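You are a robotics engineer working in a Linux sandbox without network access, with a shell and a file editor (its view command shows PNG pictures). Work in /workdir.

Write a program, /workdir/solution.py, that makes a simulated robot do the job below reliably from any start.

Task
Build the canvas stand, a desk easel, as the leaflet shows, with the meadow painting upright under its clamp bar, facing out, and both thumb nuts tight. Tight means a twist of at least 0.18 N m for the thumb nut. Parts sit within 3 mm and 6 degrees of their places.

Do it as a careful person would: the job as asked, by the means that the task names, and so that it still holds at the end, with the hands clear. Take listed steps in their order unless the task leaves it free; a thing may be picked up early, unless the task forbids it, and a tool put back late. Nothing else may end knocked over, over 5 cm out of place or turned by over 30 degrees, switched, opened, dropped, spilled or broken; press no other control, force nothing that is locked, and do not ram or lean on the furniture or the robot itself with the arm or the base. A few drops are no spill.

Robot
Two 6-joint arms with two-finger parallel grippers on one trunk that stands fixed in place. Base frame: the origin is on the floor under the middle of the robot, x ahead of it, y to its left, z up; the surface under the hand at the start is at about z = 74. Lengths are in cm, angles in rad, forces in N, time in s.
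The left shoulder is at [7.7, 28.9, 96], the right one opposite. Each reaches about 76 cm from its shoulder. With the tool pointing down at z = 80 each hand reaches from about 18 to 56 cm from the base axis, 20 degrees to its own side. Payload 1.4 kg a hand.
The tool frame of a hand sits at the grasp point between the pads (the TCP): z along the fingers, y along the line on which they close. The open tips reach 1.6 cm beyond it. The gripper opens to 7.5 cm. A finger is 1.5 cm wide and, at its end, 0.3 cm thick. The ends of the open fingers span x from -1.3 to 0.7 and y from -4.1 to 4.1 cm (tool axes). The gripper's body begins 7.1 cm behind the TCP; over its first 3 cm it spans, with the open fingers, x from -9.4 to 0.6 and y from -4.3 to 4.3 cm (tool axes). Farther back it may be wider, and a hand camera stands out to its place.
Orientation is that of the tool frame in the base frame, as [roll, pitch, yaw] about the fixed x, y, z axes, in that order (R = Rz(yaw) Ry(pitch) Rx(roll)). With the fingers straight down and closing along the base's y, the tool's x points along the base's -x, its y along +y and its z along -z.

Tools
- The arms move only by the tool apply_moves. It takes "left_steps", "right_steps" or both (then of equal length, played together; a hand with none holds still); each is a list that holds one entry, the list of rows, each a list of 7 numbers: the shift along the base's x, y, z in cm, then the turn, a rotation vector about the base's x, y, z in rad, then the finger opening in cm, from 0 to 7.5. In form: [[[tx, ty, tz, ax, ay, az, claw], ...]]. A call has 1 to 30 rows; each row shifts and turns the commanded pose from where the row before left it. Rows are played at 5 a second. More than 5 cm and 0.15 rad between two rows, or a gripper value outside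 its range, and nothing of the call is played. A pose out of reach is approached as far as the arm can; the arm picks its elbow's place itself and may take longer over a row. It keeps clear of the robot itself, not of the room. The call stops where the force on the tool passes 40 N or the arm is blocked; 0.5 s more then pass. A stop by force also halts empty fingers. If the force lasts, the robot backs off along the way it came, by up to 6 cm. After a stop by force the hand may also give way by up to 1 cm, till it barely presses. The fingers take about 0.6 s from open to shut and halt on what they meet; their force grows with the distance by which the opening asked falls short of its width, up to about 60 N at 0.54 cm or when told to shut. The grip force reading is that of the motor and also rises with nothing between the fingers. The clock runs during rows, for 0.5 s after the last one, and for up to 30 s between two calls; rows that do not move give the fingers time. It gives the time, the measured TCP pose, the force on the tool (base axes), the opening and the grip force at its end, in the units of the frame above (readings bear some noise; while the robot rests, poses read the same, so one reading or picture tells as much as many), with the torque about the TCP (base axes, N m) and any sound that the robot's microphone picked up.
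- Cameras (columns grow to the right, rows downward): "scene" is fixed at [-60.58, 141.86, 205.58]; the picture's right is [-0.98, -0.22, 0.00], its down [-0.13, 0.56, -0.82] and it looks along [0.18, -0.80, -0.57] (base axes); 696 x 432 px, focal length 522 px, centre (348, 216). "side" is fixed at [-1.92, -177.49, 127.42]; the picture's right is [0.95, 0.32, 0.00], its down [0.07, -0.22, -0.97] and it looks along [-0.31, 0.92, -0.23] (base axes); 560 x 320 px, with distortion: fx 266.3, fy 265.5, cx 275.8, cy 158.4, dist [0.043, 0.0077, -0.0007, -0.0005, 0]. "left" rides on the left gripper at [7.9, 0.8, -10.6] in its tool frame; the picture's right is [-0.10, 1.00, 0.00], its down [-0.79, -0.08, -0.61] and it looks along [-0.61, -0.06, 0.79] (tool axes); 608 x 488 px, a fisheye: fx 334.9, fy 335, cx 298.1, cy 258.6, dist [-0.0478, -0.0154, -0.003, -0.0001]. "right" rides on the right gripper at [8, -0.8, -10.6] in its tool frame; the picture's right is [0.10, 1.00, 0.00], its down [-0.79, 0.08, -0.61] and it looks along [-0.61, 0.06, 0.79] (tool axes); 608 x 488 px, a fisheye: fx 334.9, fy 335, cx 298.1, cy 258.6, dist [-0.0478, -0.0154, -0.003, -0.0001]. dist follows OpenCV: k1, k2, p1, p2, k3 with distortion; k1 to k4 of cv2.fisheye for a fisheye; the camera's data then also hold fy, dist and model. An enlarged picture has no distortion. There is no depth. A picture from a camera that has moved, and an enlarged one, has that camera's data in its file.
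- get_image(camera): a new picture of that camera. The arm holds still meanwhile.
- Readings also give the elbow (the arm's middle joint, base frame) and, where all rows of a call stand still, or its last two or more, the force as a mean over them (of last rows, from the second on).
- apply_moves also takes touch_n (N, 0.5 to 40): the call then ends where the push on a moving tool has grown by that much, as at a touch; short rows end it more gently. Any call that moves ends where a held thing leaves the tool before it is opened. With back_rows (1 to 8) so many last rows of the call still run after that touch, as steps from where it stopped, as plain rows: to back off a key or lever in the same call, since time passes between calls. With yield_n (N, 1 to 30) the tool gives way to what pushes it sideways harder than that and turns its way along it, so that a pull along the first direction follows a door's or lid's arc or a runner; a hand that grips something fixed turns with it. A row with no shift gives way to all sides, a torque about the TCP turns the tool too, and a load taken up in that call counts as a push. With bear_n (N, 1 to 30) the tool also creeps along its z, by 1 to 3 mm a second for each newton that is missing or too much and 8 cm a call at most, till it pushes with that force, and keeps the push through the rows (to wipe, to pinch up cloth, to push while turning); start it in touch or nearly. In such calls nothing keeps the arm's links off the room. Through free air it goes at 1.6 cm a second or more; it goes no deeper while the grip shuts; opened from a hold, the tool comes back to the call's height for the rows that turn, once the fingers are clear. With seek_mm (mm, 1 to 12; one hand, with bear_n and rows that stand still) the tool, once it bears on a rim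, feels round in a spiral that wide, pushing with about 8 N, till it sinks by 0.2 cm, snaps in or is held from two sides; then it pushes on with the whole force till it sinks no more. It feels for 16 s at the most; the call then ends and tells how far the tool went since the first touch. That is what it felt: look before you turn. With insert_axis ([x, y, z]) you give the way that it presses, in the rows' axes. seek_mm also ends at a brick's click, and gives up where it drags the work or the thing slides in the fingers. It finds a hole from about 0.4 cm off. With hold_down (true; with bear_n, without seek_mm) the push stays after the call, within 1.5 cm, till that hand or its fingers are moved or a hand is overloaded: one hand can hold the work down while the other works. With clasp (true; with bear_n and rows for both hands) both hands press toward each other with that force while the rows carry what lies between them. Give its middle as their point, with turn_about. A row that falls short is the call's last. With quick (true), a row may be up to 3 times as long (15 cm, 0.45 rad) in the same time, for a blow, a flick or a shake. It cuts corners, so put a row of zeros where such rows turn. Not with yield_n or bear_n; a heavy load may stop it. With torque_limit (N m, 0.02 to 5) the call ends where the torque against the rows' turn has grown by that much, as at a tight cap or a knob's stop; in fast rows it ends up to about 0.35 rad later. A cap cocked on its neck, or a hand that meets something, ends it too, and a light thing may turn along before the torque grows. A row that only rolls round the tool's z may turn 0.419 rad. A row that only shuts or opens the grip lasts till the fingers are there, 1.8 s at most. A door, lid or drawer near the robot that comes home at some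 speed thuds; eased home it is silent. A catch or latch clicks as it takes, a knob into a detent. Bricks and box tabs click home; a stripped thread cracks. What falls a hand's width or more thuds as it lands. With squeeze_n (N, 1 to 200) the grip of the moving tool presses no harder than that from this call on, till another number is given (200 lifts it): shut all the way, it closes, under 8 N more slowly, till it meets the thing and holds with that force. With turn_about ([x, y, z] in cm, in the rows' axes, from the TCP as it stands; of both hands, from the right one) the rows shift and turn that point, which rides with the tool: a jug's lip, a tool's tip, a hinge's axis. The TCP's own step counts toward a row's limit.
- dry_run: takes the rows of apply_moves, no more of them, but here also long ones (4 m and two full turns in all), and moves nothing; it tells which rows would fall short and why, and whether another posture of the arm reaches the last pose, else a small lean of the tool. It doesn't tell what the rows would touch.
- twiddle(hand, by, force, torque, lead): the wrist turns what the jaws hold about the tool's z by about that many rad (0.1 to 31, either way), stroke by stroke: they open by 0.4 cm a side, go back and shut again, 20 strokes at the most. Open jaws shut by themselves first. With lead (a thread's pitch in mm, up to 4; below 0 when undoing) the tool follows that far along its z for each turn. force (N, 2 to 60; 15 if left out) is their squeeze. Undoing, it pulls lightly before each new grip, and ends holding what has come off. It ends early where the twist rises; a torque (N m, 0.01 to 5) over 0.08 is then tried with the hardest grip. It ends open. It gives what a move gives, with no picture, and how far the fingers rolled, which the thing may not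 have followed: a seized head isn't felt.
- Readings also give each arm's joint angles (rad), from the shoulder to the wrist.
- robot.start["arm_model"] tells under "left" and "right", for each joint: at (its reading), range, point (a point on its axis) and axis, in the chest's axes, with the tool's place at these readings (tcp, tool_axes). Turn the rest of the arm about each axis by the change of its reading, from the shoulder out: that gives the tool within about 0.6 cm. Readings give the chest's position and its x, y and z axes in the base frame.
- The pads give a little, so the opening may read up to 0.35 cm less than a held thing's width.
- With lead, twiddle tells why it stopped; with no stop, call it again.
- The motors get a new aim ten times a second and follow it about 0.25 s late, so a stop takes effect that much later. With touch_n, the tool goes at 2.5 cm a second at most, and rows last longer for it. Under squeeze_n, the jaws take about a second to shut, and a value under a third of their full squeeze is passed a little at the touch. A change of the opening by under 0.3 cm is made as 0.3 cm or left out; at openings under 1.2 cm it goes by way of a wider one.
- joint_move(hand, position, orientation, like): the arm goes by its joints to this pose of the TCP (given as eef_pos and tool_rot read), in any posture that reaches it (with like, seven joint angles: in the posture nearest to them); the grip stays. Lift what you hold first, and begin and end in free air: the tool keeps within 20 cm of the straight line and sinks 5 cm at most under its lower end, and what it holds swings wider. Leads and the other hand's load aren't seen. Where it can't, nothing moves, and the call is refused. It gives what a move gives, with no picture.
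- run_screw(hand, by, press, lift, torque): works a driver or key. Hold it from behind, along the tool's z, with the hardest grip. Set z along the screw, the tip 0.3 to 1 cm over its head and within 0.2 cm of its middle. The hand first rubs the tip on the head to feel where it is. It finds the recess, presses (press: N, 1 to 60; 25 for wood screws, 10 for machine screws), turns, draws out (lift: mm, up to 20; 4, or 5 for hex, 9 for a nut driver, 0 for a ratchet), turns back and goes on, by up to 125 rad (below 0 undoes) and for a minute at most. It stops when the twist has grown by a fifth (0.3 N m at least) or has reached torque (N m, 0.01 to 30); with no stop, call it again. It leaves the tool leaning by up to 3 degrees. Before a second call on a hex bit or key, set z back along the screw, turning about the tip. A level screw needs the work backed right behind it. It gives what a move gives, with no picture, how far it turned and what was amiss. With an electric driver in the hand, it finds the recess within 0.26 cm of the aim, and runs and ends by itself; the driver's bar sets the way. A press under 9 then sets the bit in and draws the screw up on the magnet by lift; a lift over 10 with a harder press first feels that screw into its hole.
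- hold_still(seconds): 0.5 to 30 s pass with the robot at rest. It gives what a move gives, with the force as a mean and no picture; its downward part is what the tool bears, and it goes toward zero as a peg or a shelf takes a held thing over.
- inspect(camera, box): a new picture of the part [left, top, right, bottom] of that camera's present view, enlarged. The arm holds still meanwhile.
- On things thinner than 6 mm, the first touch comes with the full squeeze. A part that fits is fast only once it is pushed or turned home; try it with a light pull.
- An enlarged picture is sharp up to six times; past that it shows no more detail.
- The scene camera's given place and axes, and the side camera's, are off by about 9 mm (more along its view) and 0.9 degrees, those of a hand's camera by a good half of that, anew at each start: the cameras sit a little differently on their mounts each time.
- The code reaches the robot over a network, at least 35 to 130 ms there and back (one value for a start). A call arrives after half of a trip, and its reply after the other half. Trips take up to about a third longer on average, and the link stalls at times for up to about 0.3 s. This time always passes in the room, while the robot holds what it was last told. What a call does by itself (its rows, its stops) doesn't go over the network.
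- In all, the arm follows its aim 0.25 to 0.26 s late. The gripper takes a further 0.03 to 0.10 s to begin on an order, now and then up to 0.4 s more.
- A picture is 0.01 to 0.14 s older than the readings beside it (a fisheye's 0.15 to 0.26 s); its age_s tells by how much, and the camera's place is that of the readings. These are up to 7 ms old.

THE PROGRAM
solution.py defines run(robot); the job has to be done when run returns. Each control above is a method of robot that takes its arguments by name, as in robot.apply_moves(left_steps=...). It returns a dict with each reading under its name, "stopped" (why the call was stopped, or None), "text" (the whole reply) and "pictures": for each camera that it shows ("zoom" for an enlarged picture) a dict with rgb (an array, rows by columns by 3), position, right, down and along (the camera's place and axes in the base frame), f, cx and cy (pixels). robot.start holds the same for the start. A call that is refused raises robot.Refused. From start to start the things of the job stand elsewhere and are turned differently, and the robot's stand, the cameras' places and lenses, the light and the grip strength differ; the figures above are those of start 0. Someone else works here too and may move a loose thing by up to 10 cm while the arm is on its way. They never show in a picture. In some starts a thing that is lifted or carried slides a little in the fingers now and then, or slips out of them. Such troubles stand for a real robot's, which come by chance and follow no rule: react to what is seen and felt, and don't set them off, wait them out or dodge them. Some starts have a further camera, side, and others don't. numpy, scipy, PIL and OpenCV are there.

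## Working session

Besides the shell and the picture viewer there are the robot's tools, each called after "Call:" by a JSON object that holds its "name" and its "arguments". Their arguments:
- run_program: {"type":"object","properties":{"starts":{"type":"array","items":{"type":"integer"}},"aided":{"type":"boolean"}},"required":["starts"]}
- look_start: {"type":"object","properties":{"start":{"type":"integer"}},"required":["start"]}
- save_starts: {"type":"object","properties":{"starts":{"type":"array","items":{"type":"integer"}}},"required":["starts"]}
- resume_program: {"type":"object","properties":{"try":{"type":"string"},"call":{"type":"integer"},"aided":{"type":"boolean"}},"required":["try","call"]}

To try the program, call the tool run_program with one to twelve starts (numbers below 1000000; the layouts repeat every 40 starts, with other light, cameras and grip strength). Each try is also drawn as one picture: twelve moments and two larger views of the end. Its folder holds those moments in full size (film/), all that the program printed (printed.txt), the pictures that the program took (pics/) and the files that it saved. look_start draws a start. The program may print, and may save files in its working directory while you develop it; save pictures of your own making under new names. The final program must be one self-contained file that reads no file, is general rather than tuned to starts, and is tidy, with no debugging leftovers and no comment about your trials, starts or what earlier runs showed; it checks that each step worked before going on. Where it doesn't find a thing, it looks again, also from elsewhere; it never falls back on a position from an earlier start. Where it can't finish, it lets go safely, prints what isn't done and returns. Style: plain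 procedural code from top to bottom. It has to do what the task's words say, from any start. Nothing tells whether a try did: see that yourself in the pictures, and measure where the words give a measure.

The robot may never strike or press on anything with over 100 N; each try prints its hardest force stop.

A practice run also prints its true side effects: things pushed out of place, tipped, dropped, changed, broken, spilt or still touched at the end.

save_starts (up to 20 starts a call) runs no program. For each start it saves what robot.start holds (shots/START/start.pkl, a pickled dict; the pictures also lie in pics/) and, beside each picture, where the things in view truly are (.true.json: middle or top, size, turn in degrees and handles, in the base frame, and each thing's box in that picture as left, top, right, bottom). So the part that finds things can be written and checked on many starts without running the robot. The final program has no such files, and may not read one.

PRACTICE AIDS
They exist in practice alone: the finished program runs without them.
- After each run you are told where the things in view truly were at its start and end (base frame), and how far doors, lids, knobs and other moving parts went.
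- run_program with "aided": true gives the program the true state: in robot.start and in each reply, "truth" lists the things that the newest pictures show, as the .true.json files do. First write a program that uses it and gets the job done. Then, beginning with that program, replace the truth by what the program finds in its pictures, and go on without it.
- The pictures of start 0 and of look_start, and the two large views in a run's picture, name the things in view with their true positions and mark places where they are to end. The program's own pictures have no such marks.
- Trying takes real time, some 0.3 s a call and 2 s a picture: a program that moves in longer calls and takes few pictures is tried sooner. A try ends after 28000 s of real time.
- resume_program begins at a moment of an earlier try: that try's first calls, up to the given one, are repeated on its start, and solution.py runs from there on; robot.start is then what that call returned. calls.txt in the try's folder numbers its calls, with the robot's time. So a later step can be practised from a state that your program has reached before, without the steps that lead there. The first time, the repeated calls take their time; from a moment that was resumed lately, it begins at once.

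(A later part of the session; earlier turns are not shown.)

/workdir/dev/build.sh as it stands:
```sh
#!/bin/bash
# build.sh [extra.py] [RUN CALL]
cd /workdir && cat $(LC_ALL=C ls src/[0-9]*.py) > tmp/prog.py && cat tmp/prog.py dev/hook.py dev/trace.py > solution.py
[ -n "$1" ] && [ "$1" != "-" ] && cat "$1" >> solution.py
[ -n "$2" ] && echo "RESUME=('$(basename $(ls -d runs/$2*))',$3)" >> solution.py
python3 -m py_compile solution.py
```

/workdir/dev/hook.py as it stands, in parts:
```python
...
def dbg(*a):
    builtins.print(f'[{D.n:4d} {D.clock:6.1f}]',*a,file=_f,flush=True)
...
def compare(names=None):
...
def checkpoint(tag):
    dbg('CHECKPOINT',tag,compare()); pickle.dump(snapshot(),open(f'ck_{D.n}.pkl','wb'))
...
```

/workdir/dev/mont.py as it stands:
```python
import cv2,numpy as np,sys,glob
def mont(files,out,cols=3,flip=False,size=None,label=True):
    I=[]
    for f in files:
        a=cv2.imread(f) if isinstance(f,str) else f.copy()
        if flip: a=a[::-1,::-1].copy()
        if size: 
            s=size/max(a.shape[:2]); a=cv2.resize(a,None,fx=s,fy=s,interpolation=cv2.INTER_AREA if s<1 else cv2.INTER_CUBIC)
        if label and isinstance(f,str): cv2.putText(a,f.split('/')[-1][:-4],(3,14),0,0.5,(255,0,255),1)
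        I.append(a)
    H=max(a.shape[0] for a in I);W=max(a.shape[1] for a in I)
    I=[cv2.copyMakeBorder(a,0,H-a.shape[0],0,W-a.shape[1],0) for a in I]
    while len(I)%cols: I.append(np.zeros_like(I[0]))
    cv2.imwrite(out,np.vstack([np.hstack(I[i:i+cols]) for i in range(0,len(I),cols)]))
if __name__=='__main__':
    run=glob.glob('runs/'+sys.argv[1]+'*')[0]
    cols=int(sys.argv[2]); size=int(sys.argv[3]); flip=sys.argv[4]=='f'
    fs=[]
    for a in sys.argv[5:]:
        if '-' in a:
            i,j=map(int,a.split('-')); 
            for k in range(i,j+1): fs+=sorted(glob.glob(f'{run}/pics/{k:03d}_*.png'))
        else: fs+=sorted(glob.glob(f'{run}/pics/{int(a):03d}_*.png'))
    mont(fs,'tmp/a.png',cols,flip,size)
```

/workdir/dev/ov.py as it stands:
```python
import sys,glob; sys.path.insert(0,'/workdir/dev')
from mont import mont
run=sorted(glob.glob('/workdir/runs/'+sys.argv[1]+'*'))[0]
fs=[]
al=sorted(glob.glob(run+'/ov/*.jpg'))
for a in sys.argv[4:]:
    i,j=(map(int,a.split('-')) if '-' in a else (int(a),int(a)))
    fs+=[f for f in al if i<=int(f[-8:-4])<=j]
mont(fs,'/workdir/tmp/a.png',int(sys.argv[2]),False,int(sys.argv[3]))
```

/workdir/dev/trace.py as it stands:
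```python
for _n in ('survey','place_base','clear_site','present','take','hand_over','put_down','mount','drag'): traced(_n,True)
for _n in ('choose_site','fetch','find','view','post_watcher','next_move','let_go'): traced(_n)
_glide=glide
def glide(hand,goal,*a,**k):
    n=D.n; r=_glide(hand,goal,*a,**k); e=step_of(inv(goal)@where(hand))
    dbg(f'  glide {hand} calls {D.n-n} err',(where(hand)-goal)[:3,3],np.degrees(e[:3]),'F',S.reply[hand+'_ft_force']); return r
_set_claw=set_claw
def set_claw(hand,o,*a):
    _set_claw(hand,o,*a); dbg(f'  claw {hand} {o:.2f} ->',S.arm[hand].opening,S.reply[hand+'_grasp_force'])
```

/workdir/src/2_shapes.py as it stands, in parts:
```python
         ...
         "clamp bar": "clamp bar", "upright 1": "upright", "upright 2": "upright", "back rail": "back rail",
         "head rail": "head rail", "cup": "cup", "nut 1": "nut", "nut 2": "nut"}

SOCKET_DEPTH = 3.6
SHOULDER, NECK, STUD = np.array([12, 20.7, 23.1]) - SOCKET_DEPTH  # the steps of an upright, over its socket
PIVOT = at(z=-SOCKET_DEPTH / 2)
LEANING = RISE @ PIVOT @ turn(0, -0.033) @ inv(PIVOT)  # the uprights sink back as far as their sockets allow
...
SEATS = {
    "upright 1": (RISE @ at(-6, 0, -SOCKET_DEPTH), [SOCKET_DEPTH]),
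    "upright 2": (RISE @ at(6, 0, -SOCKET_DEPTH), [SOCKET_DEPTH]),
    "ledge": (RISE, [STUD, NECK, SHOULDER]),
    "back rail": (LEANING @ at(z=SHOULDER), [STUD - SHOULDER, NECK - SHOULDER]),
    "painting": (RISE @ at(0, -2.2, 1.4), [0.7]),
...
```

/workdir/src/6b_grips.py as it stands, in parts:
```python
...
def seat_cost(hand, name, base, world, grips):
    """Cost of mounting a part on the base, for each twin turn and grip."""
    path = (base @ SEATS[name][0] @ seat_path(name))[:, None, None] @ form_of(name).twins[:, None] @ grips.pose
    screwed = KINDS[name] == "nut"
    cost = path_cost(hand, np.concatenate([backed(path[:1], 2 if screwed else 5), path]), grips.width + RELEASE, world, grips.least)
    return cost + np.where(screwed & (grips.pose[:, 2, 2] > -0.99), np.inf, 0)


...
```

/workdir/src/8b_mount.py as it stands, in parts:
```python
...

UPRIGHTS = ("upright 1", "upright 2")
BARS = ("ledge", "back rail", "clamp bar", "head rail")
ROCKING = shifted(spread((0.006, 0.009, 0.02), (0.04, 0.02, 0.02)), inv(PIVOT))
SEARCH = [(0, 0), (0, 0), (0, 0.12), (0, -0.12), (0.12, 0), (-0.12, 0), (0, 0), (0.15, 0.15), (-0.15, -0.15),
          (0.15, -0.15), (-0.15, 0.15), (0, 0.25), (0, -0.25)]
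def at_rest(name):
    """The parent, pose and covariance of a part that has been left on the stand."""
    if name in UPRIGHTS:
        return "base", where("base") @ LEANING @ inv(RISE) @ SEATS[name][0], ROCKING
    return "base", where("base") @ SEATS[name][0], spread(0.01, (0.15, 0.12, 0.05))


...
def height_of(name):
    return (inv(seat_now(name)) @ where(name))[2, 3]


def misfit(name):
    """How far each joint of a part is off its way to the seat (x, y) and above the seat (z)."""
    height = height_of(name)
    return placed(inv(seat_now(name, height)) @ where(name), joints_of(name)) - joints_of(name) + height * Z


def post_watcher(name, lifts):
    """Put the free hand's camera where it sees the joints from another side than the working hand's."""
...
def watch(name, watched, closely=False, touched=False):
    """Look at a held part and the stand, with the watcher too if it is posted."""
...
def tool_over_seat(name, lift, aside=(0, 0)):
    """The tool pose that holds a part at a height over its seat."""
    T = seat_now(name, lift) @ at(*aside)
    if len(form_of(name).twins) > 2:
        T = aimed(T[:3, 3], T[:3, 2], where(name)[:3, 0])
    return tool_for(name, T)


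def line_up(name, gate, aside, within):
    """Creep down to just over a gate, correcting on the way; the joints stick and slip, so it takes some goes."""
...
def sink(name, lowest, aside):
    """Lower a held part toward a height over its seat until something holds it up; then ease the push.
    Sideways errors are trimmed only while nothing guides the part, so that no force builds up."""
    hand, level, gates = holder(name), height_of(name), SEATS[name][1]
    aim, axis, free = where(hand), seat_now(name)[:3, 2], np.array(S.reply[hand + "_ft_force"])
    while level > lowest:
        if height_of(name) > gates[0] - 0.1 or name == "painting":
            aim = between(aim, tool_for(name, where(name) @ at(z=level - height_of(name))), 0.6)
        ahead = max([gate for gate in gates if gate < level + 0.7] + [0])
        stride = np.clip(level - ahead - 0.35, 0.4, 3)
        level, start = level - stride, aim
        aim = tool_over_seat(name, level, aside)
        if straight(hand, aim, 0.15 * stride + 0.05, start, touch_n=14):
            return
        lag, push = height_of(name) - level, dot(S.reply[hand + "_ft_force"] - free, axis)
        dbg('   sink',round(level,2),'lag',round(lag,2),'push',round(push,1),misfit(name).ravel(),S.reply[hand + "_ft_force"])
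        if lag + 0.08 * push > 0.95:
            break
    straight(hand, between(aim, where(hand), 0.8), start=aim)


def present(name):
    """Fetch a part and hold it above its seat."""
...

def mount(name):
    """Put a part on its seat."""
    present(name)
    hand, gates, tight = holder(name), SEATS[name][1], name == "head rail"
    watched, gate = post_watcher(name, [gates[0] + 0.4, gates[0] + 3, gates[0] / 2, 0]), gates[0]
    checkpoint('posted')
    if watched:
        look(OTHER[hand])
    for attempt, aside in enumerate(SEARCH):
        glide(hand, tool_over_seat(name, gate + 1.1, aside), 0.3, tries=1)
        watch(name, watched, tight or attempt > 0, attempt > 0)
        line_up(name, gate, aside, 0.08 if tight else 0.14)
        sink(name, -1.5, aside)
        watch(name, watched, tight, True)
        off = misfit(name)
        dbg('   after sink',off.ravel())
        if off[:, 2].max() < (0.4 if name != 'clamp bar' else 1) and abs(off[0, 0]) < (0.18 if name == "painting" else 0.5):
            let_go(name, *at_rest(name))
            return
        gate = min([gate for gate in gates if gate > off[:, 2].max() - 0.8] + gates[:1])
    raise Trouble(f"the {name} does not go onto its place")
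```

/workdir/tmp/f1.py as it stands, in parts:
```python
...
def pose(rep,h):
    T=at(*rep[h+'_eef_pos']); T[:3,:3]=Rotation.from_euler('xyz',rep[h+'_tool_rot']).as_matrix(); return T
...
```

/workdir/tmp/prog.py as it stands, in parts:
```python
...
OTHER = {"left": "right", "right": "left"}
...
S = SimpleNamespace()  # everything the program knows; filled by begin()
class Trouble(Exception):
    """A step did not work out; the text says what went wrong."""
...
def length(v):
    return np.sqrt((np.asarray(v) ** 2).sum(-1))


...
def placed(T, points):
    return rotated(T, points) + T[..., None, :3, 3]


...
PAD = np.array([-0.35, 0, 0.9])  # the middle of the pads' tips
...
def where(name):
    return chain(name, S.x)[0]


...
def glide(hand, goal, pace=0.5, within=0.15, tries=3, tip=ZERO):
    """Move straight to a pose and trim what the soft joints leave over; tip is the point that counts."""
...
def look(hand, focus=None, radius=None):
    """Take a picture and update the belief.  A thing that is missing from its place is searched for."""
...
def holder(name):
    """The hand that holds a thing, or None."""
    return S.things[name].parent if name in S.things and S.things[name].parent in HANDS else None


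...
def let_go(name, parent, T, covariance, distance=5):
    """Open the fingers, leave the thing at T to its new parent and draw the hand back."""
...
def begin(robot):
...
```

```bash
cd /workdir; cut -c1-150 runs/018_start0/dbg.txt | grep -v -e CHECKP -e glide -e claw -e absorb -e find -e next_move -e '> take' -e fetch -e present -e '< let_go' | head -110
```

```text
[ 717    0.0] > mount painting
[ 719  923.0] > post_watcher painting
[ 721  927.2] < post_watcher painting True 4.2s
[ 725  930.4]    line_up [-0.33  0.46  1.18 -0.33  0.46  0.95]
[ 726  932.8]    line_up [-0.24  0.09  1.19 -0.24  0.07  1.09]
[ 727  933.8]    line_up [ 0.09 -0.01  1.25  0.09 -0.    1.33]
[ 728  934.9]    sink 0.89 lag 0.05 push 1.2 [ 0.01 -0.03  0.93  0.01 -0.03  0.95] [-1.7, -3.1, 0.6]
[ 729  936.1]    sink 0.49 lag 0.0 push 0.4 [-0.05  0.06  0.5  -0.05  0.06  0.48] [-1.1, -1.1, -0.1]
[ 730  937.3]    sink 0.09 lag 0.09 push 0.7 [-0.03  0.02  0.18 -0.03  0.01  0.17] [-0.9, -1.2, 0.2]
[ 731  938.4]    sink -0.31 lag 0.09 push 0.9 [ 0.1  -0.01 -0.22  0.1  -0.01 -0.21] [0.7, 0.5, 0.7]
[ 732  939.6]    sink -0.71 lag 0.51 push 4.6 [ 0.28 -0.15 -0.25  0.28 -0.15 -0.15] [-1.4, -1.0, 4.1]
[ 733  940.8]    sink -1.11 lag 0.92 push 5.1 [ 0.49 -0.08 -0.29  0.49 -0.03 -0.08] [-1.6, -2.3, 4.5]
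[ 736  941.7]    after sink [ 0.4  -0.08 -0.1   0.4  -0.02 -0.04]
[ 741  944.6]    line_up [-0.27  0.09  1.33 -0.27  0.16  1.25]
[ 742  948.1]    line_up [-0.17 -0.01  1.34 -0.17 -0.    1.25]
[ 743  949.1]    line_up [-0.22  0.13  1.17 -0.22  0.12  1.05]
[ 744  950.1]    line_up [-0.   -0.19  1.07 -0.   -0.26  1.09]
[ 745  951.1]    line_up [-0.04 -0.16  0.92 -0.04 -0.24  0.93]
[ 746  952.0]    line_up [ 0.28 -0.02  1.03  0.28  0.02  1.12]
[ 747  953.0]    line_up [0.13 0.08 0.82 0.13 0.11 0.85]
[ 749  955.3]    sink 0.31 lag 0.15 push 0.5 [-0.14  0.07  0.48 -0.14  0.05  0.45] [0.2, 0.1, -0.3]
[ 750  956.4]    sink -0.09 lag 0.11 push 1.4 [-0.13  0.14  0.06 -0.13  0.13 -0.02] [-1.6, -1.0, 0.3]
[ 751  957.6]    sink -0.49 lag 0.26 push 2.8 [ 0.11 -0.1  -0.24  0.11 -0.13 -0.2 ] [-2.0, -1.9, 1.7]
[ 752  958.8]    sink -0.89 lag 0.71 push 4.2 [ 0.3  -0.22 -0.27  0.3  -0.21 -0.09] [-0.9, -1.5, 3.3]
[ 755  959.7]    after sink [ 0.37 -0.16 -0.08  0.37 -0.13  0.12]
[ 760  962.5]    line_up [-0.19 -0.22  1.31 -0.19 -0.23  1.3 ]
[ 761  966.0]    line_up [ 0.05 -0.15  1.5   0.05 -0.13  1.51]
[ 762  967.0]    line_up [-0.02 -0.06  1.4  -0.02 -0.08  1.39]
[ 763  968.0]    line_up [-0.02  0.03  1.31 -0.02  0.04  1.28]
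[ 764  969.2]    sink 0.89 lag -0.22 push 0.0 [-0.16  0.22  0.71 -0.16  0.22  0.63] [0.1, 1.0, 0.1]
[ 765  970.3]    sink 0.49 lag -0.21 push 0.6 [-0.19  0.17  0.33 -0.2   0.15  0.24] [-0.8, 0.2, 0.5]
[ 766  971.5]    sink 0.09 lag -0.32 push 1.0 [ 0.06  0.18 -0.24  0.06  0.17 -0.21] [-0.5, -0.3, 1.0]
[ 767  972.7]    sink -0.31 lag 0.14 push 1.7 [ 0.32  0.11 -0.24  0.32  0.13 -0.1 ] [-0.5, 0.2, 1.7]
[ 768  973.8]    sink -0.71 lag 0.6 push 2.9 [ 0.39 -0.01 -0.22  0.39  0.01  0.01] [-3.7, -3.0, 2.4]
[ 769  975.0]    sink -1.11 lag 0.95 push 4.4 [ 0.43 -0.02 -0.28  0.43 -0.   -0.04] [0.3, 0.2, 4.6]
[ 772  976.0]    after sink [ 0.36  0.14 -0.12  0.36  0.22 -0.02]
[ 777  978.8]    line_up [-0.26  0.16  1.11 -0.26  0.16  0.97]
[ 778  981.9]    line_up [-0.12 -0.08  1.32 -0.12 -0.14  1.23]
[ 779  982.8]    line_up [-0.28 -0.02  1.   -0.28 -0.06  0.94]
[ 780  983.8]    line_up [-0.1  -0.01  0.96 -0.1  -0.03  0.93]
[ 781  985.0]    sink 0.54 lag 0.23 push -0.1 [ 0.07 -0.34  0.75  0.07 -0.38  0.79] [-0.6, 0.0, 0.2]
[ 782  986.1]    sink 0.14 lag 0.25 push -0.2 [ 0.09 -0.13  0.38  0.09 -0.14  0.41] [-0.2, 0.6, 0.2]
[ 783  987.3]    sink -0.26 lag 0.2 push 0.3 [ 0.01 -0.15 -0.06  0.01 -0.18 -0.06] [-0.4, 0.0, 0.7]
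[ 784  988.5]    sink -0.66 lag 0.57 push 0.5 [ 0.35 -0.22 -0.16  0.35 -0.16 -0.01] [-1.4, -0.8, 0.7]
[ 785  989.6]    sink -1.06 lag 0.98 push 2.5 [ 0.57 -0.14 -0.22  0.56 -0.06  0.06] [2.4, 0.6, 3.4]
[ 788  990.6]    after sink [ 0.34 -0.14 -0.1   0.34 -0.05 -0.03]
[ 793  993.3]    line_up [-0.37  0.09  1.32 -0.37  0.14  1.17]
[ 794  996.7]    line_up [-0.26  0.12  1.28 -0.27  0.15  1.13]
[ 795  997.6]    line_up [-0.02 -0.17  1.26 -0.02 -0.22  1.24]
[ 796  998.6]    line_up [0.07 0.01 1.26 0.07 0.01 1.26]
[ 797  999.8]    sink 0.86 lag -0.08 push 0.8 [ 0.07 -0.08  0.78  0.07 -0.11  0.78] [-1.9, -1.1, 0.7]
[ 798 1001.0]    sink 0.46 lag -0.03 push -0.5 [0.08 0.12 0.42 0.08 0.13 0.44] [0.9, 1.5, -0.1]
[ 799 1002.1]    sink 0.06 lag -0.19 push 0.7 [ 0.17  0.15 -0.13  0.17  0.17 -0.13] [-1.9, -2.7, 0.6]
[ 800 1003.3]    sink -0.34 lag 0.18 push 2.3 [ 0.41 -0.01 -0.21  0.41  0.02 -0.11] [-1.7, -2.2, 2.3]
[ 801 1004.5]    sink -0.74 lag 0.55 push 2.4 [ 0.49  0.04 -0.27  0.49  0.09 -0.12] [-1.8, -1.1, 2.4]
[ 802 1005.6]    sink -1.14 lag 1.08 push 3.2 [ 0.64 -0.05 -0.2   0.64 -0.02  0.07] [0.0, 1.1, 3.5]
[ 805 1006.6]    after sink [ 0.55  0.06 -0.11  0.54  0.11  0.03]
[ 810 1009.5]    line_up [-0.28  0.12  1.38 -0.29  0.07  1.25]
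[ 811 1013.1]    line_up [-0.15  0.01  1.47 -0.15 -0.01  1.43]
[ 812 1014.1]    line_up [-0.16 -0.    1.23 -0.16 -0.04  1.15]
[ 813 1015.1]    line_up [-0.04 -0.    1.08 -0.04 -0.03  1.04]
[ 814 1016.3]    sink 0.66 lag 0.08 push -0.1 [ 0.02 -0.07  0.7   0.02 -0.05  0.77] [-0.1, 1.6, 0.2]
[ 815 1017.4]    sink 0.26 lag 0.13 push 0.3 [ 0.03 -0.15  0.35  0.02 -0.14  0.43] [-0.3, 0.2, 0.6]
[ 816 1018.6]    sink -0.14 lag 0.05 push -0.2 [-0.12 -0.06 -0.09 -0.12 -0.04 -0.09] [-0.6, -1.2, 0.0]
[ 817 1019.8]    sink -0.54 lag 0.37 push 2.6 [ 0.09 -0.08 -0.23  0.08 -0.04 -0.11] [0.6, 0.9, 3.1]
[ 818 1020.9]    sink -0.94 lag 0.75 push 4.4 [ 0.09 -0.08 -0.26  0.09 -0.04 -0.13] [-1.0, -0.9, 4.6]
[ 821 1021.9]    after sink [ 0.17 -0.03 -0.09  0.16  0.02  0.04]
[ 821 1021.9] > let_go painting base
[ 824 1026.8] < mount painting  173.2s
[ 824 1026.8] MOUNTED painting [ 0.1   0.1  -0.04  0.1   0.17 -0.07] leaflet:(-1.3,-0.8,0.0) base:(0.7,-0.2,0.2) ledge:(0.7,-0.2,0.0) clamp bar:(-0.1,
[ 824 1026.8] > mount clamp bar
[ 834 1044.5] < take right clamp bar  15.1s
[ 834 1044.5] > put_down clamp bar
[ 840 1059.4] > let_go clamp bar table
[ 843 1062.7] < put_down clamp bar  22.0s
[ 855 1084.1] < take left clamp bar 88  17.8s
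[ 857 1090.8] > post_watcher clamp bar
[ 859 1099.2] < post_watcher clamp bar True 8.6s
[ 863 1101.0]    line_up [0.06 0.01 6.89 0.06 0.02 7.  ]
[ 864 1102.8]    line_up [-0.02 -0.04  6.37 -0.02  0.03  6.36]
[ 865 1103.8]    line_up [-0.07 -0.05  6.35 -0.07  0.    6.34]
[ 866 1104.9]    sink 5.94 lag -0.1 push -0.1 [ 0.07 -0.02  5.84  0.07 -0.    5.84] [0.7, -0.3, 0.0]
[ 867 1106.1]    sink 5.54 lag -0.05 push 0.1 [0.07 0.08 5.49 0.07 0.08 5.5 ] [2.1, -0.4, 0.5]
[ 868 1107.2]    sink 5.14 lag 0.1 push 0.1 [0.02 0.07 5.24 0.02 0.05 5.24] [0.4, 0.2, 0.1]
[ 869 1108.4]    sink 4.74 lag 0.03 push -0.5 [ 0.1  -0.02  4.77  0.1  -0.01  4.78] [-0.8, -0.7, -0.8]
[ 870 1109.6]    sink 3.65 lag 0.1 push 0.0 [ 0.   -0.03  3.75  0.   -0.06  3.75] [0.7, -0.1, 0.1]
[ 871 1110.8]    sink 3.25 lag 0.13 push -0.3 [0.06 0.08 3.38 0.06 0.07 3.38] [2.0, -0.5, 0.0]
[ 872 1112.0]    sink 2.85 lag 0.11 push -0.1 [ 0.13 -0.04  2.96  0.13 -0.02  2.97] [-0.2, 0.1, -0.2]
[ 873 1113.1]    sink 2.45 lag 0.14 push 0.8 [ 0.02  0.01  2.59  0.02 -0.01  2.59] [-0.6, 0.1, 0.6]
[ 874 1114.7]    sink 0.35 lag 0.14 push 0.0 [ 0.15 -0.07  0.5   0.15 -0.05  0.48] [0.4, 0.4, 0.0]
[ 875 1115.9]    sink -0.05 lag 0.03 push -0.1 [ 0.05  0.02 -0.    0.05  0.02 -0.04] [-0.5, -0.3, -0.3]
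[ 876 1117.1]    sink -0.45 lag 0.3 push 11.1 [ 0.05 -0.18 -0.14  0.05 -0.21 -0.15] [-0.3, 0.7, 11.2]
[ 879 1118.0]    after sink [ 0.13 -0.17 -0.1   0.13 -0.22 -0.09]
[ 879 1118.0] > let_go clamp bar base
[ 882 1122.3] < mount clamp bar  113.4s
[ 882 1122.3] MOUNTED clamp bar [ 0.1   0.04 -0.01  0.1   0.03 -0.03] leaflet:(-1.3,-0.8,0.0) base:(0.7,-0.2,0.1) ledge:(0.7,-0.2,0.0) clamp bar:(0.7,
[ 882 1122.3] > mount head rail
[ 891 1138.4] < take right head rail 257  13.2s
[ 894 1149.8] > post_watcher head rail
[ 896 1154.4] < post_watcher head rail True 4.5s
[ 902 1159.4]    line_up [ 0.34 -0.02  3.8   0.34  0.1   3.91]
[ 903 1162.9]    line_up [-0.17  0.35  2.71 -0.18  0.46  2.55]
[ 904 1163.9]    line_up [0.05 0.   2.89 0.05 0.02 2.89]
[ 905 1165.1]    sink 2.49 lag -0.07 push 0.6 [-0.01  0.06  2.45 -0.01  0.08  2.4 ] [0.8, 1.9, 0.5]
[ 906 1166.2]    sink 2.09 lag 0.33 push 3.2 [ 0.22 -0.14  2.35  0.22 -0.16  2.49] [1.6, 4.7, 3.3]
[ 907 1167.4]    sink 1.69 lag 0.72 push 4.1 [ 0.27 -0.09  2.31  0.27 -0.1   2.52] [1.2, 3.2, 4.2]
[ 912 1168.4]    after sink [0.31 0.07 2.39 0.31 0.06 2.65]
[ 917 1172.1]    line_up [-0.25  0.06  3.53 -0.26 -0.14  3.59]
[ 918 1175.5]    line_up [-0.06 -0.09  3.31 -0.06 -0.22  3.28]
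[ 919 1176.5]    line_up [-0.2  -0.05  2.94 -0.2  -0.05  2.89]
```

```bash
cd /workdir; cut -c1-150 runs/018_start0/dbg.txt | grep -v -e CHECKP -e glide -e claw -e find -e next_move -e '> take' -e fetch -e present -e '< let_go' | sed -n '/^\[ 896/,$p' | head -52; python3 dev/ov.py 018 4 480 897-913
```

```text
[ 896 1154.4] < post_watcher head rail True 4.5s
[ 897 1154.4] absorb left  leaflet=0.70/0.15 base=0.76/0.14 ledge=0.84/0.15 clamp bar=0.92/0.23 upright 1=0.81/0.10 upright 2=0.85/0.10 back rail=0.75
[ 899 1159.4] absorb left  leaflet=0.95/0.04 base=0.78/0.03 ledge=0.76/0.06 clamp bar=0.93/0.02 upright 1=0.81/0.03 upright 2=0.87/0.03 back rail=0.74
[ 900 1159.4] absorb right  leaflet=0.93/0.07 base=0.71/0.10 clamp bar=0.61/0.10 upright 1=0.79/0.09 upright 2=0.70/0.11 back rail=0.68/0.10 painting=
[ 901 1159.4] absorb left zoom leaflet=0.78/0.01 clamp bar=0.78/0.00 upright 1=0.90/0.00 head rail=0.92/0.01 0.2s
[ 902 1159.4] absorb left zoom leaflet=0.80/0.02 clamp bar=0.89/0.02 upright 2=0.90/0.01 painting=0.64/0.02 head rail=0.92/0.04 0.2s
[ 902 1159.4]    line_up [ 0.34 -0.02  3.8   0.34  0.1   3.91]
[ 903 1162.9]    line_up [-0.17  0.35  2.71 -0.18  0.46  2.55]
[ 904 1163.9]    line_up [0.05 0.   2.89 0.05 0.02 2.89]
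[ 905 1165.1]    sink 2.49 lag -0.07 push 0.6 [-0.01  0.06  2.45 -0.01  0.08  2.4 ] [0.8, 1.9, 0.5]
[ 906 1166.2]    sink 2.09 lag 0.33 push 3.2 [ 0.22 -0.14  2.35  0.22 -0.16  2.49] [1.6, 4.7, 3.3]
[ 907 1167.4]    sink 1.69 lag 0.72 push 4.1 [ 0.27 -0.09  2.31  0.27 -0.1   2.52] [1.2, 3.2, 4.2]
[ 909 1168.4] absorb left  leaflet=0.93/0.08 base=0.78/0.11 ledge=0.83/0.19 clamp bar=0.86/0.33 upright 1=0.60/0.15 upright 2=0.86/0.18 back rail=0.68
[ 910 1168.4] absorb right  leaflet=0.91/0.09 base=0.69/0.10 clamp bar=0.59/0.09 upright 1=0.87/0.15 back rail=0.65/0.11 painting=0.67/0.09 head rail=
[ 911 1168.4] absorb left zoom leaflet=0.78/0.01 clamp bar=0.73/0.01 upright 1=0.53/0.02 back rail=0.36/0.00 painting=0.78/0.01 head rail=0.92/0.02 0.
[ 912 1168.4] absorb left zoom leaflet=0.78/0.02 clamp bar=0.78/0.02 upright 2=0.89/0.02 painting=0.72/0.01 head rail=0.93/0.04 0.2s
[ 912 1168.4]    after sink [0.31 0.07 2.39 0.31 0.06 2.65]
[ 914 1172.1] absorb left  leaflet=0.95/0.00 base=0.79/0.07 ledge=0.83/0.17 clamp bar=0.90/0.20 upright 1=0.79/0.08 upright 2=0.78/0.10 back rail=0.72
[ 915 1172.1] absorb right  leaflet=0.83/0.13 base=0.77/0.11 clamp bar=0.62/0.11 upright 1=0.80/0.12 upright 2=0.45/0.10 back rail=0.56/0.11 painting=
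[ 916 1172.1] absorb left zoom leaflet=0.80/0.01 clamp bar=0.77/0.00 upright 1=0.86/0.01 painting=0.41/0.00 head rail=0.92/0.01 0.3s
[ 917 1172.1] absorb left zoom leaflet=0.78/0.01 clamp bar=0.85/0.02 upright 2=0.80/0.02 painting=0.56/0.01 head rail=0.93/0.02 0.2s
[ 917 1172.1]    line_up [-0.25  0.06  3.53 -0.26 -0.14  3.59]
[ 918 1175.5]    line_up [-0.06 -0.09  3.31 -0.06 -0.22  3.28]
[ 919 1176.5]    line_up [-0.2  -0.05  2.94 -0.2  -0.05  2.89]
[ 920 1177.5]    line_up [-0.1   0.09  2.82 -0.1   0.1   2.72]
[ 921 1178.4]    line_up [-0.01  0.06  2.63 -0.01  0.07  2.56]
[ 922 1179.8]    sink 2.19 lag 0.09 push -1.0 [ 0.25 -0.16  2.22  0.25 -0.16  2.34] [-0.4, -1.6, -0.2]
[ 923 1181.0]    sink 1.79 lag 0.36 push 1.5 [ 0.25 -0.25  2.07  0.25 -0.23  2.24] [0.0, 1.9, 2.4]
[ 924 1182.1]    sink 1.39 lag 0.42 push 2.0 [ 0.31 -0.29  1.71  0.3  -0.28  1.91] [-0.2, -0.3, 2.9]
[ 925 1183.3]    sink 0.35 lag 0.15 push -0.0 [ 0.2  -0.13  0.44  0.19 -0.14  0.55] [-0.7, -0.8, 0.7]
[ 926 1184.5]    sink -0.05 lag 0.12 push 3.2 [ 0.18 -0.12  0.03  0.18 -0.11  0.11] [1.7, 1.6, 4.5]
[ 927 1185.6]    sink -0.45 lag 0.55 push 5.5 [ 0.26 -0.29  0.    0.26 -0.32  0.19] [1.2, 0.3, 6.7]
[ 929 1186.6] absorb left  leaflet=0.92/0.00 base=0.75/0.05 ledge=0.84/0.07 clamp bar=0.82/0.36 upright 1=0.52/0.06 upright 2=0.70/0.16 back rail=0.70
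[ 930 1186.6] absorb right  leaflet=0.93/0.10 base=0.69/0.12 ledge=0.76/0.10 clamp bar=0.76/0.09 upright 1=0.72/0.19 back rail=0.71/0.13 painting=0.92
[ 931 1186.6] absorb left zoom clamp bar=0.72/0.01 upright 1=0.19/0.00 back rail=0.61/0.01 painting=0.75/0.00 head rail=0.83/0.01 0.3s
[ 932 1186.6] absorb left zoom leaflet=0.75/0.00 clamp bar=0.72/0.01 upright 2=0.70/0.01 back rail=0.65/0.01 painting=0.84/0.01 head rail=0.94/0.02 0.
[ 932 1186.6]    after sink [ 0.42 -0.14  0.2   0.35 -0.25  1.49]
[ 934 1193.6] absorb left  leaflet=0.90/0.09 base=0.84/0.10 ledge=0.86/0.10 clamp bar=0.90/0.21 upright 1=0.80/0.10 upright 2=0.80/0.01 back rail=0.73
[ 935 1193.6] absorb right  leaflet=0.93/0.09 base=0.71/0.10 ledge=0.65/0.09 clamp bar=0.67/0.10 upright 1=0.79/0.13 back rail=0.70/0.11 painting=0.91
[ 936 1193.6] absorb left zoom leaflet=0.63/0.01 clamp bar=0.77/0.00 upright 1=0.90/0.01 head rail=0.91/0.00 0.2s
[ 937 1193.6] absorb left zoom leaflet=0.80/0.01 clamp bar=0.81/0.02 upright 2=0.77/0.01 painting=0.78/0.01 head rail=0.89/0.02 0.2s
[ 937 1193.6]    line_up [ 0.06 -0.24  3.3   0.06 -0.38  3.44]
[ 938 1196.9]    line_up [-0.1   0.01  3.17 -0.1   0.01  3.2 ]
[ 939 1197.9]    line_up [-0.02  0.01  2.97 -0.02  0.02  2.99]
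[ 940 1199.1]    sink 2.58 lag -0.16 push -2.1 [0.03 0.26 2.44 0.03 0.3  2.39] [0.7, 0.8, -1.0]
[ 941 1201.5]    sink 2.18 lag 0.12 push 1.5 [0.11 0.18 2.3  0.11 0.19 2.3 ] [1.7, 3.8, 2.8]
[ 942 1202.8]    sink 1.78 lag 0.25 push 1.7 [ 0.12 -0.03  2.01  0.12 -0.05  2.05] [1.3, 1.4, 3.0]
[ 943 1204.2]    sink 1.38 lag 0.17 push 2.8 [0.12 0.07 1.54 0.12 0.07 1.55] [1.3, 2.8, 4.1]
[ 944 1205.5]    sink 0.35 lag 0.09 push 2.3 [0.09 0.11 0.46 0.09 0.16 0.43] [-0.1, 1.6, 3.3]
[ 945 1206.7]    sink -0.05 lag 0.31 push 1.8 [0.06 0.03 0.26 0.06 0.05 0.25] [-2.6, -4.9, 2.3]
[ 946 1207.9]    sink -0.45 lag 0.57 push 8.1 [-0.   -0.04  0.1  -0.   -0.05  0.14] [0.0, -0.1, 9.3]
[ 948 1208.8] absorb left  leaflet=0.92/0.01 base=0.74/0.03 ledge=0.87/0.12 clamp bar=0.86/0.25 upright 1=0.82/0.14 upright 2=0.70/0.10 back rail=0.70
```

View /workdir/tmp/a.png

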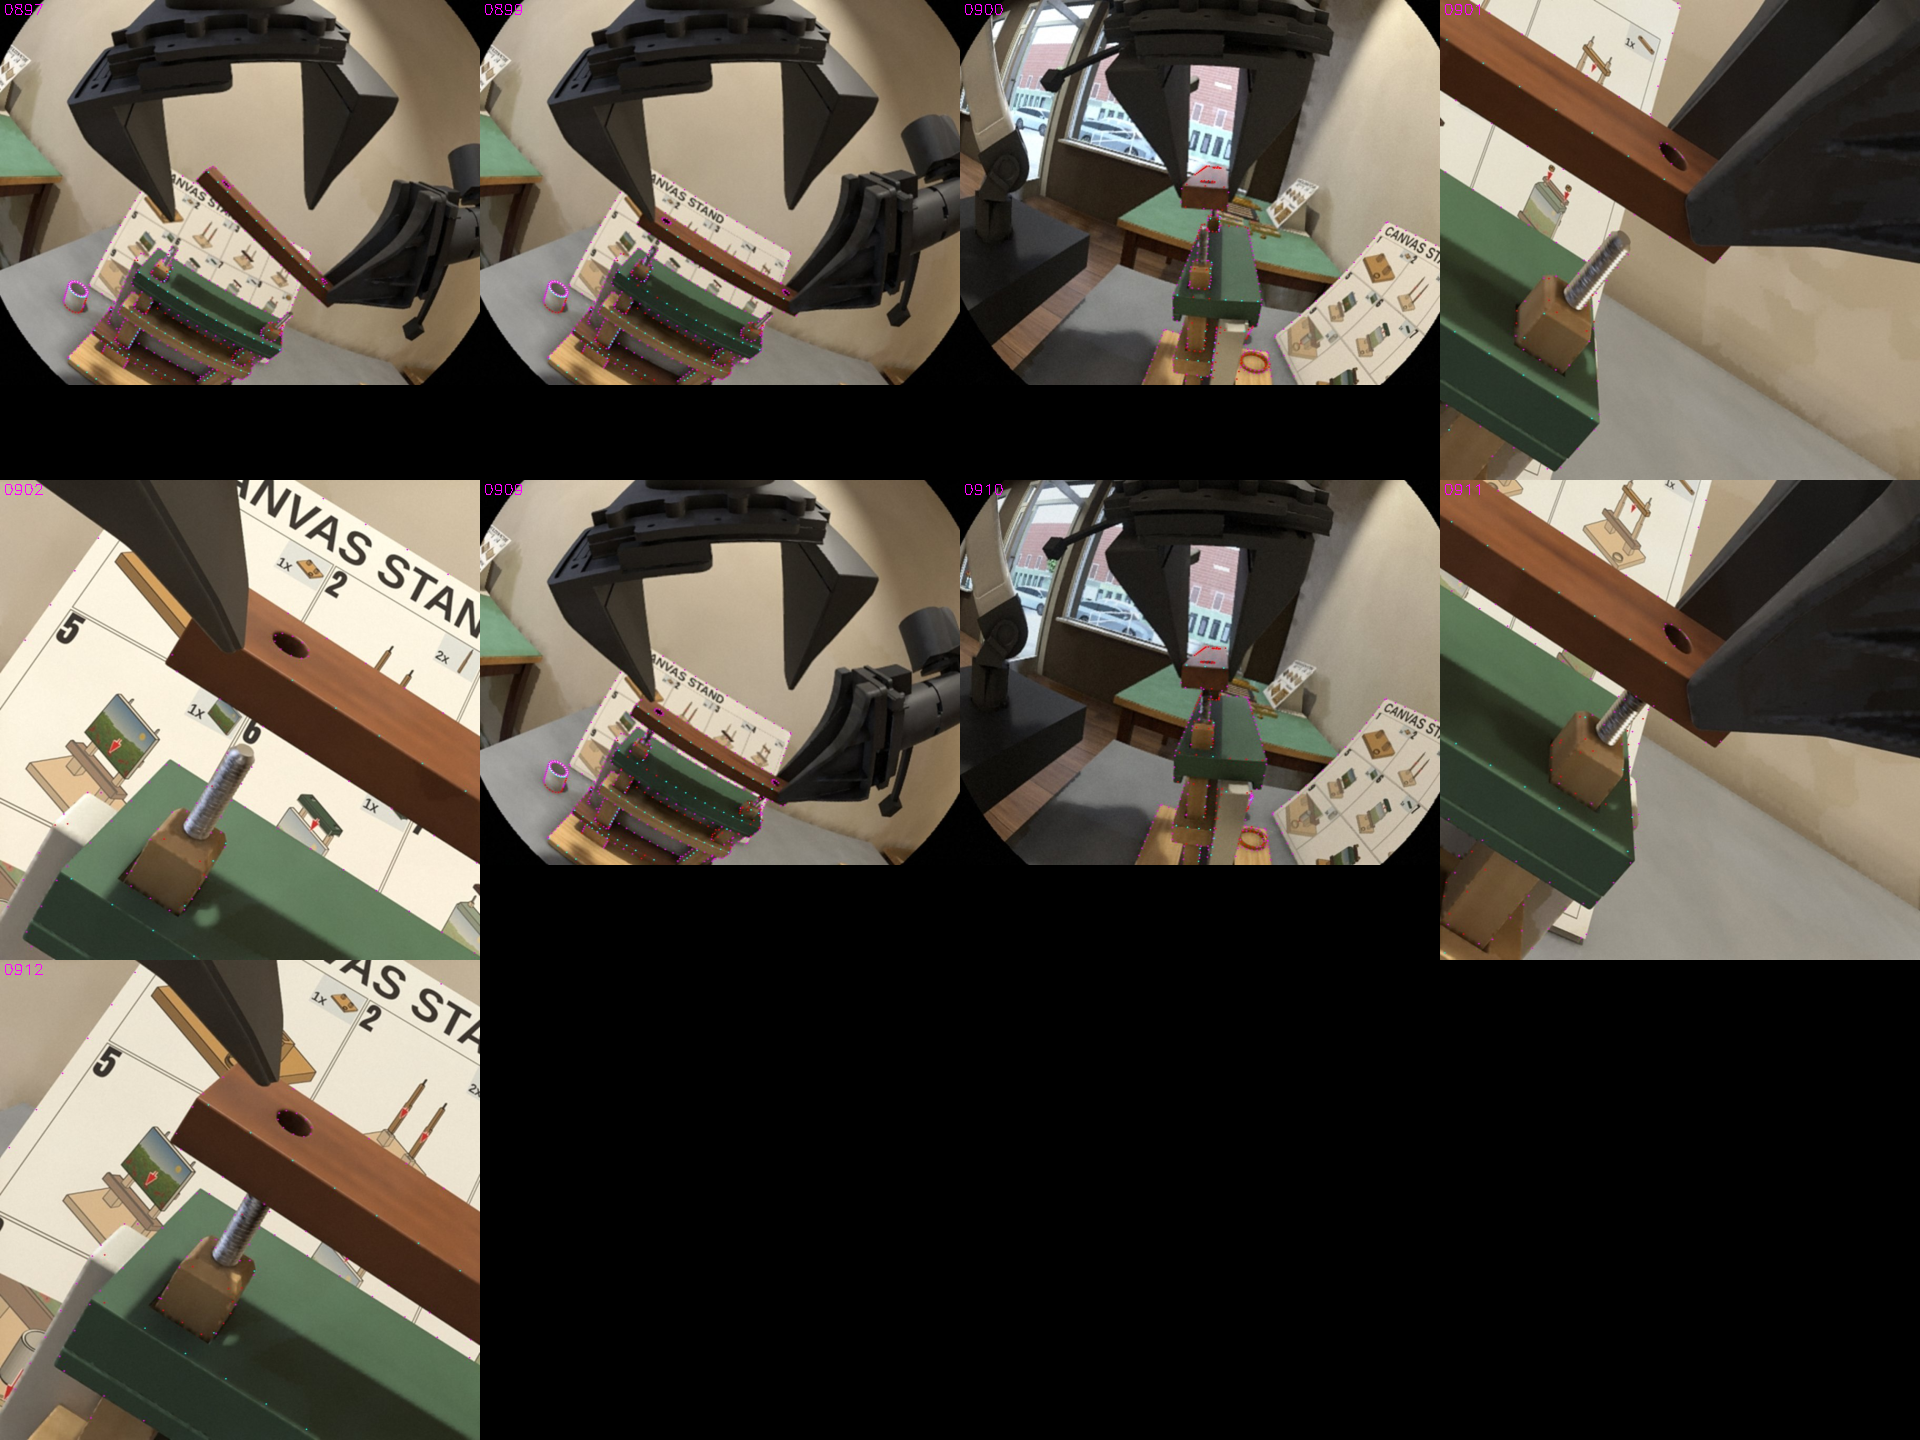

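```bash
cd /workdir; python3 dev/ov.py 018 4 480 929 931 932 934 936 937 948 950 951; tail -c 100000 runs/018_start0/dbg.txt | grep 'after sink' | tail -1
```

```text
[ 951 1208.8]    after sink [ 0.17 -0.11  0.47  0.02  0.06  2.35]
```

View /workdir/tmp/a.png

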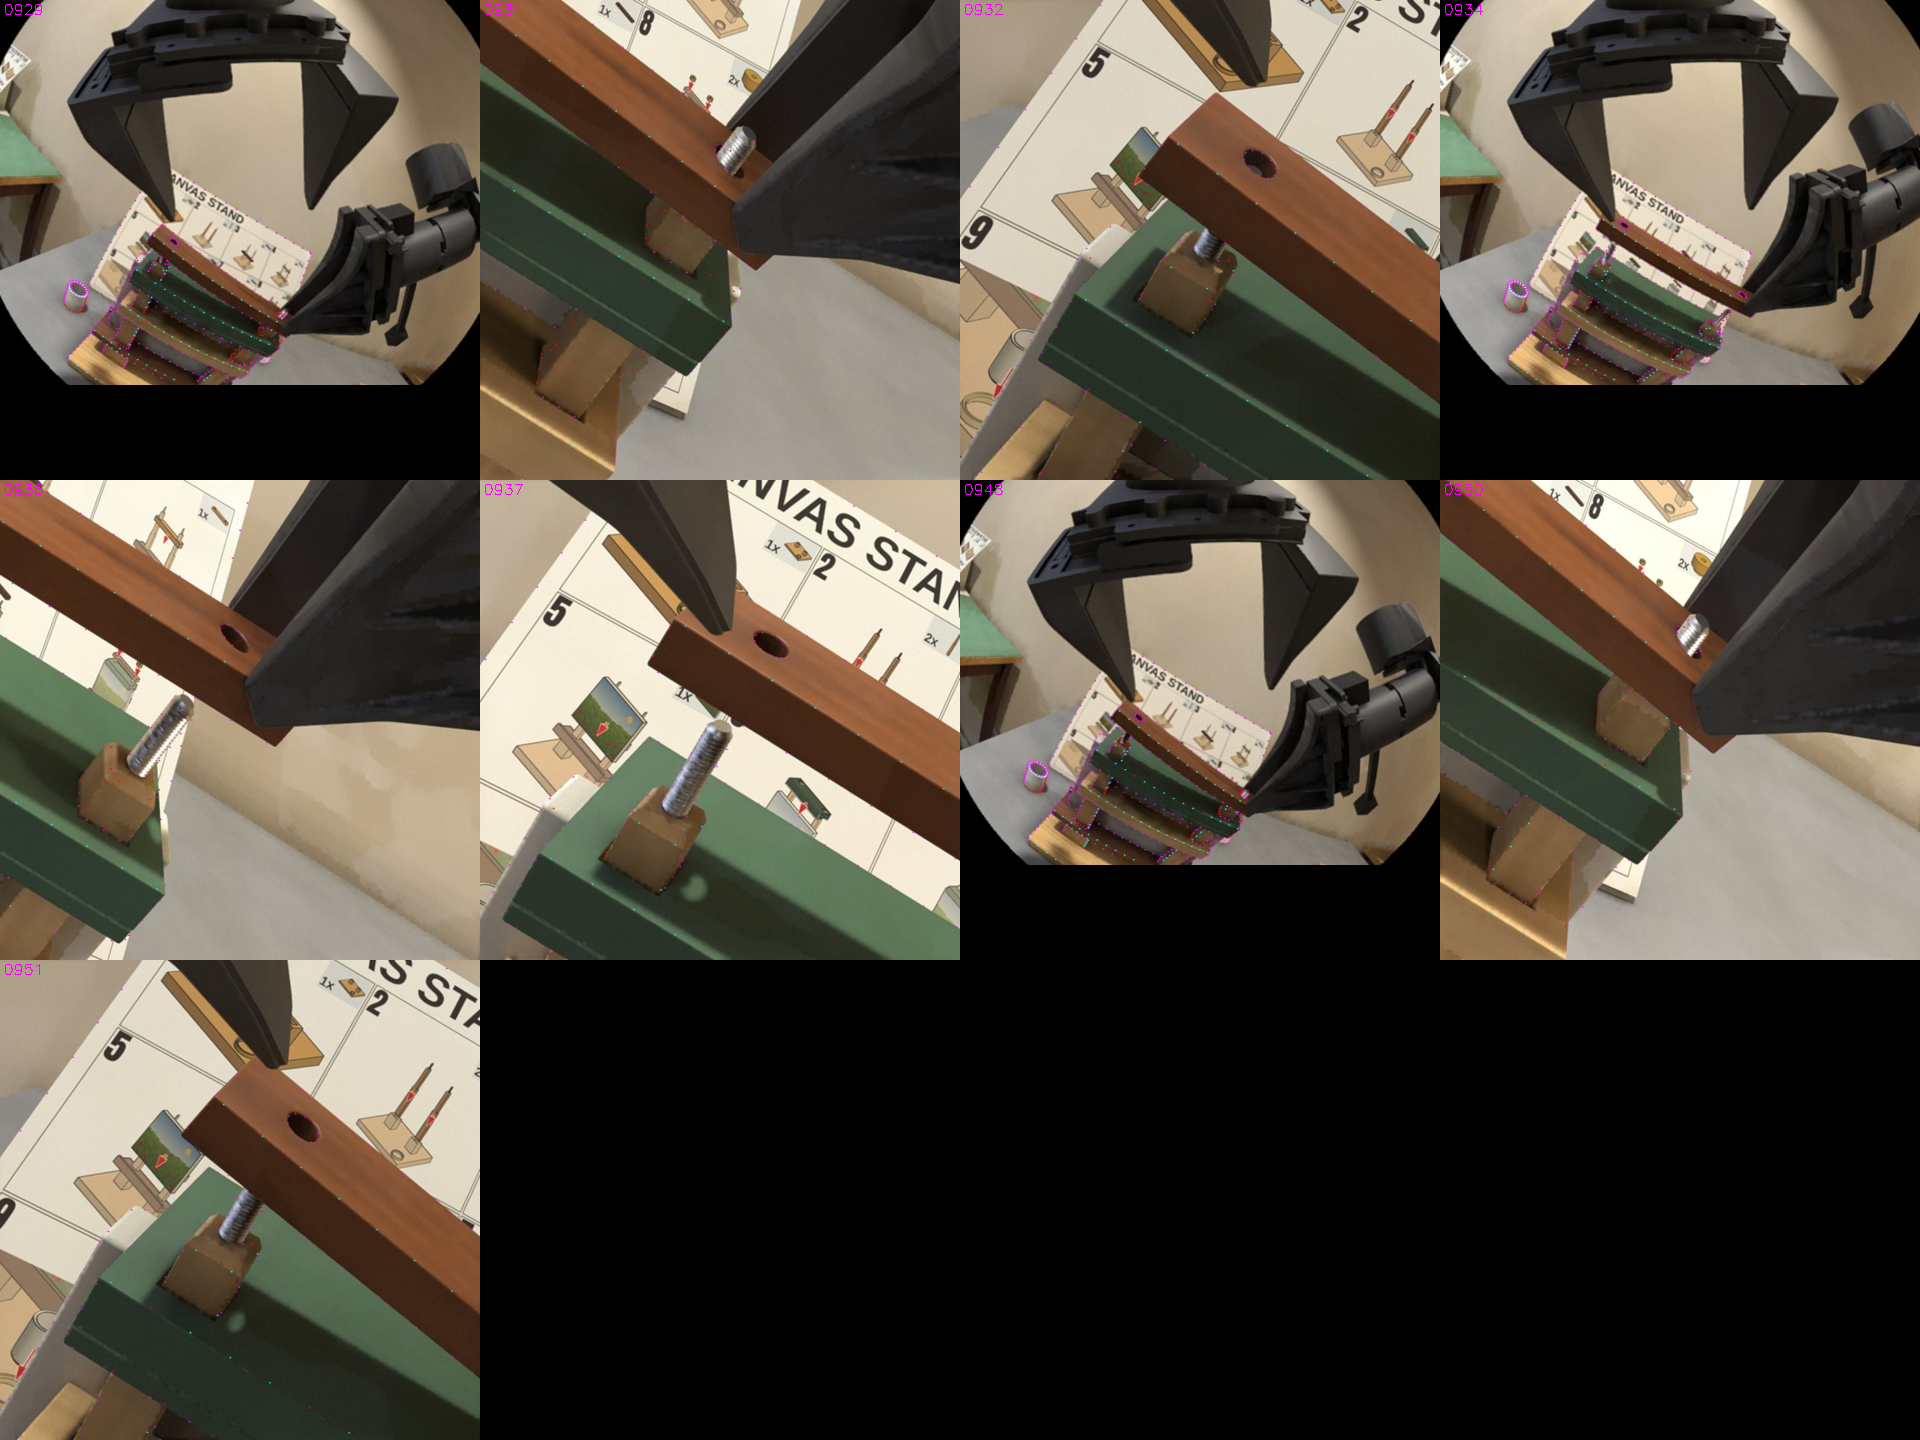

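```bash
cd /workdir; python3 - <<'E'
p='src/8b_mount.py'; s=open(p).read()
s=s.replace('''        level, start = level - stride, aim
''','''        level, start = max(level - stride, lowest), aim
''')
i=s.index('def mount(')
s=s[:i]+'''def mount(name):
    """Put a part on its seat."""
    present(name)
    hand, gates, tight = holder(name), SEATS[name][1], name == "head rail"
    watched, gate = post_watcher(name, [gates[0] + 0.4, gates[0] + 3, gates[0] / 2, 0]), gates[0]
    checkpoint('posted')
    if watched:
        look(OTHER[hand])
    for attempt, aside in enumerate(SEARCH):
        if gate:
            glide(hand, tool_over_seat(name, gate + 1.1, aside), 0.3, tries=1)
            watch(name, watched, tight or attempt > 0, attempt > 0)
            line_up(name, gate, aside, 0.08 if tight else 0.14)
        else:
            glide(hand, tool_over_seat(name, height_of(name) + 0.2), 0.2, tries=1)
        sink(name, -0.05 if name in ("painting", "cup") else -0.5, aside if gate else (0, 0))
        watch(name, watched, tight, True)
        off = misfit(name)
        dbg('   after sink',off.ravel())
        if off[:, 2].max() < 0.4 and abs(off[0, 0]) < (0.18 if name == "painting" else 0.6):
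            let_go(name, *at_rest(name))
            return
        gate = max([gate for gate in gates if abs(gate - off[:, 2].max()) < 0.5 or name == "painting"] + [0])
        gate = gates[0] if off[:, 2].max() > gates[0] or length(off[:, :2]).max() > 0.8 else gate
    raise Trouble(f"the {name} does not go onto its place")
'''
open(p,'w').write(s)
p='src/6b_grips.py'; s=open(p).read()
s=s.replace('''    return cost + np.where(screwed & (grips.pose[:, 2, 2] > -0.99), np.inf, 0)
''','''    lever = np.abs(placed(grips.pose, PAD[None])[:, 0, 0]) * (name in BARS)
    unfit = (screwed & (grips.pose[:, 2, 2] > -0.99)) | (lever * (name == "head rail") > 4.5)
    return cost + np.where(unfit, np.inf, 0.12 * lever)
''')
open(p,'w').write(s)
p='src/8b_mount.py'; s=open(p).read()
s=s.replace('''UPRIGHTS = ("upright 1", "upright 2")
BARS = ("ledge", "back rail", "clamp bar", "head rail")
''','')
open(p,'w').write(s)
p='src/2_shapes.py'; s=open(p).read()
s=s.replace('''"nut 2": "nut"}
''','''"nut 2": "nut"}
UPRIGHTS = ("upright 1", "upright 2")
BARS = ("ledge", "back rail", "clamp bar", "head rail")
NUTS = ("nut 1", "nut 2")
''')
s=s.replace("13.8","13.7")
open(p,'w').write(s)
E
cat > tmp/x3.py <<'E'
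def _run(robot):
    begin(robot)
    for n in ('head rail',):
        mount(n); dbg('MOUNTED',n,misfit(n).ravel(),compare())
    name='nut 1'
    present(name); hand=holder(name); gate=SEATS[name][1][0]
    watched=post_watcher(name,[gate+0.4,gate+1,0]); look(OTHER[hand])
    glide(hand, tool_over_seat(name, gate + 0.9), 0.3, tries=1)
    watch(name,watched,True)
    checkpoint('over stud')
    line_up(name,gate,(0,0),0.08)
    sink(name,gate-0.8,(0,0))
    watch(name,watched,True,True); dbg('after sink',misfit(name).ravel()); dbg(S.reply['text'])
    checkpoint('on stud')
E
dev/build.sh tmp/x3.py 018 882
```

```text
(no output)
```

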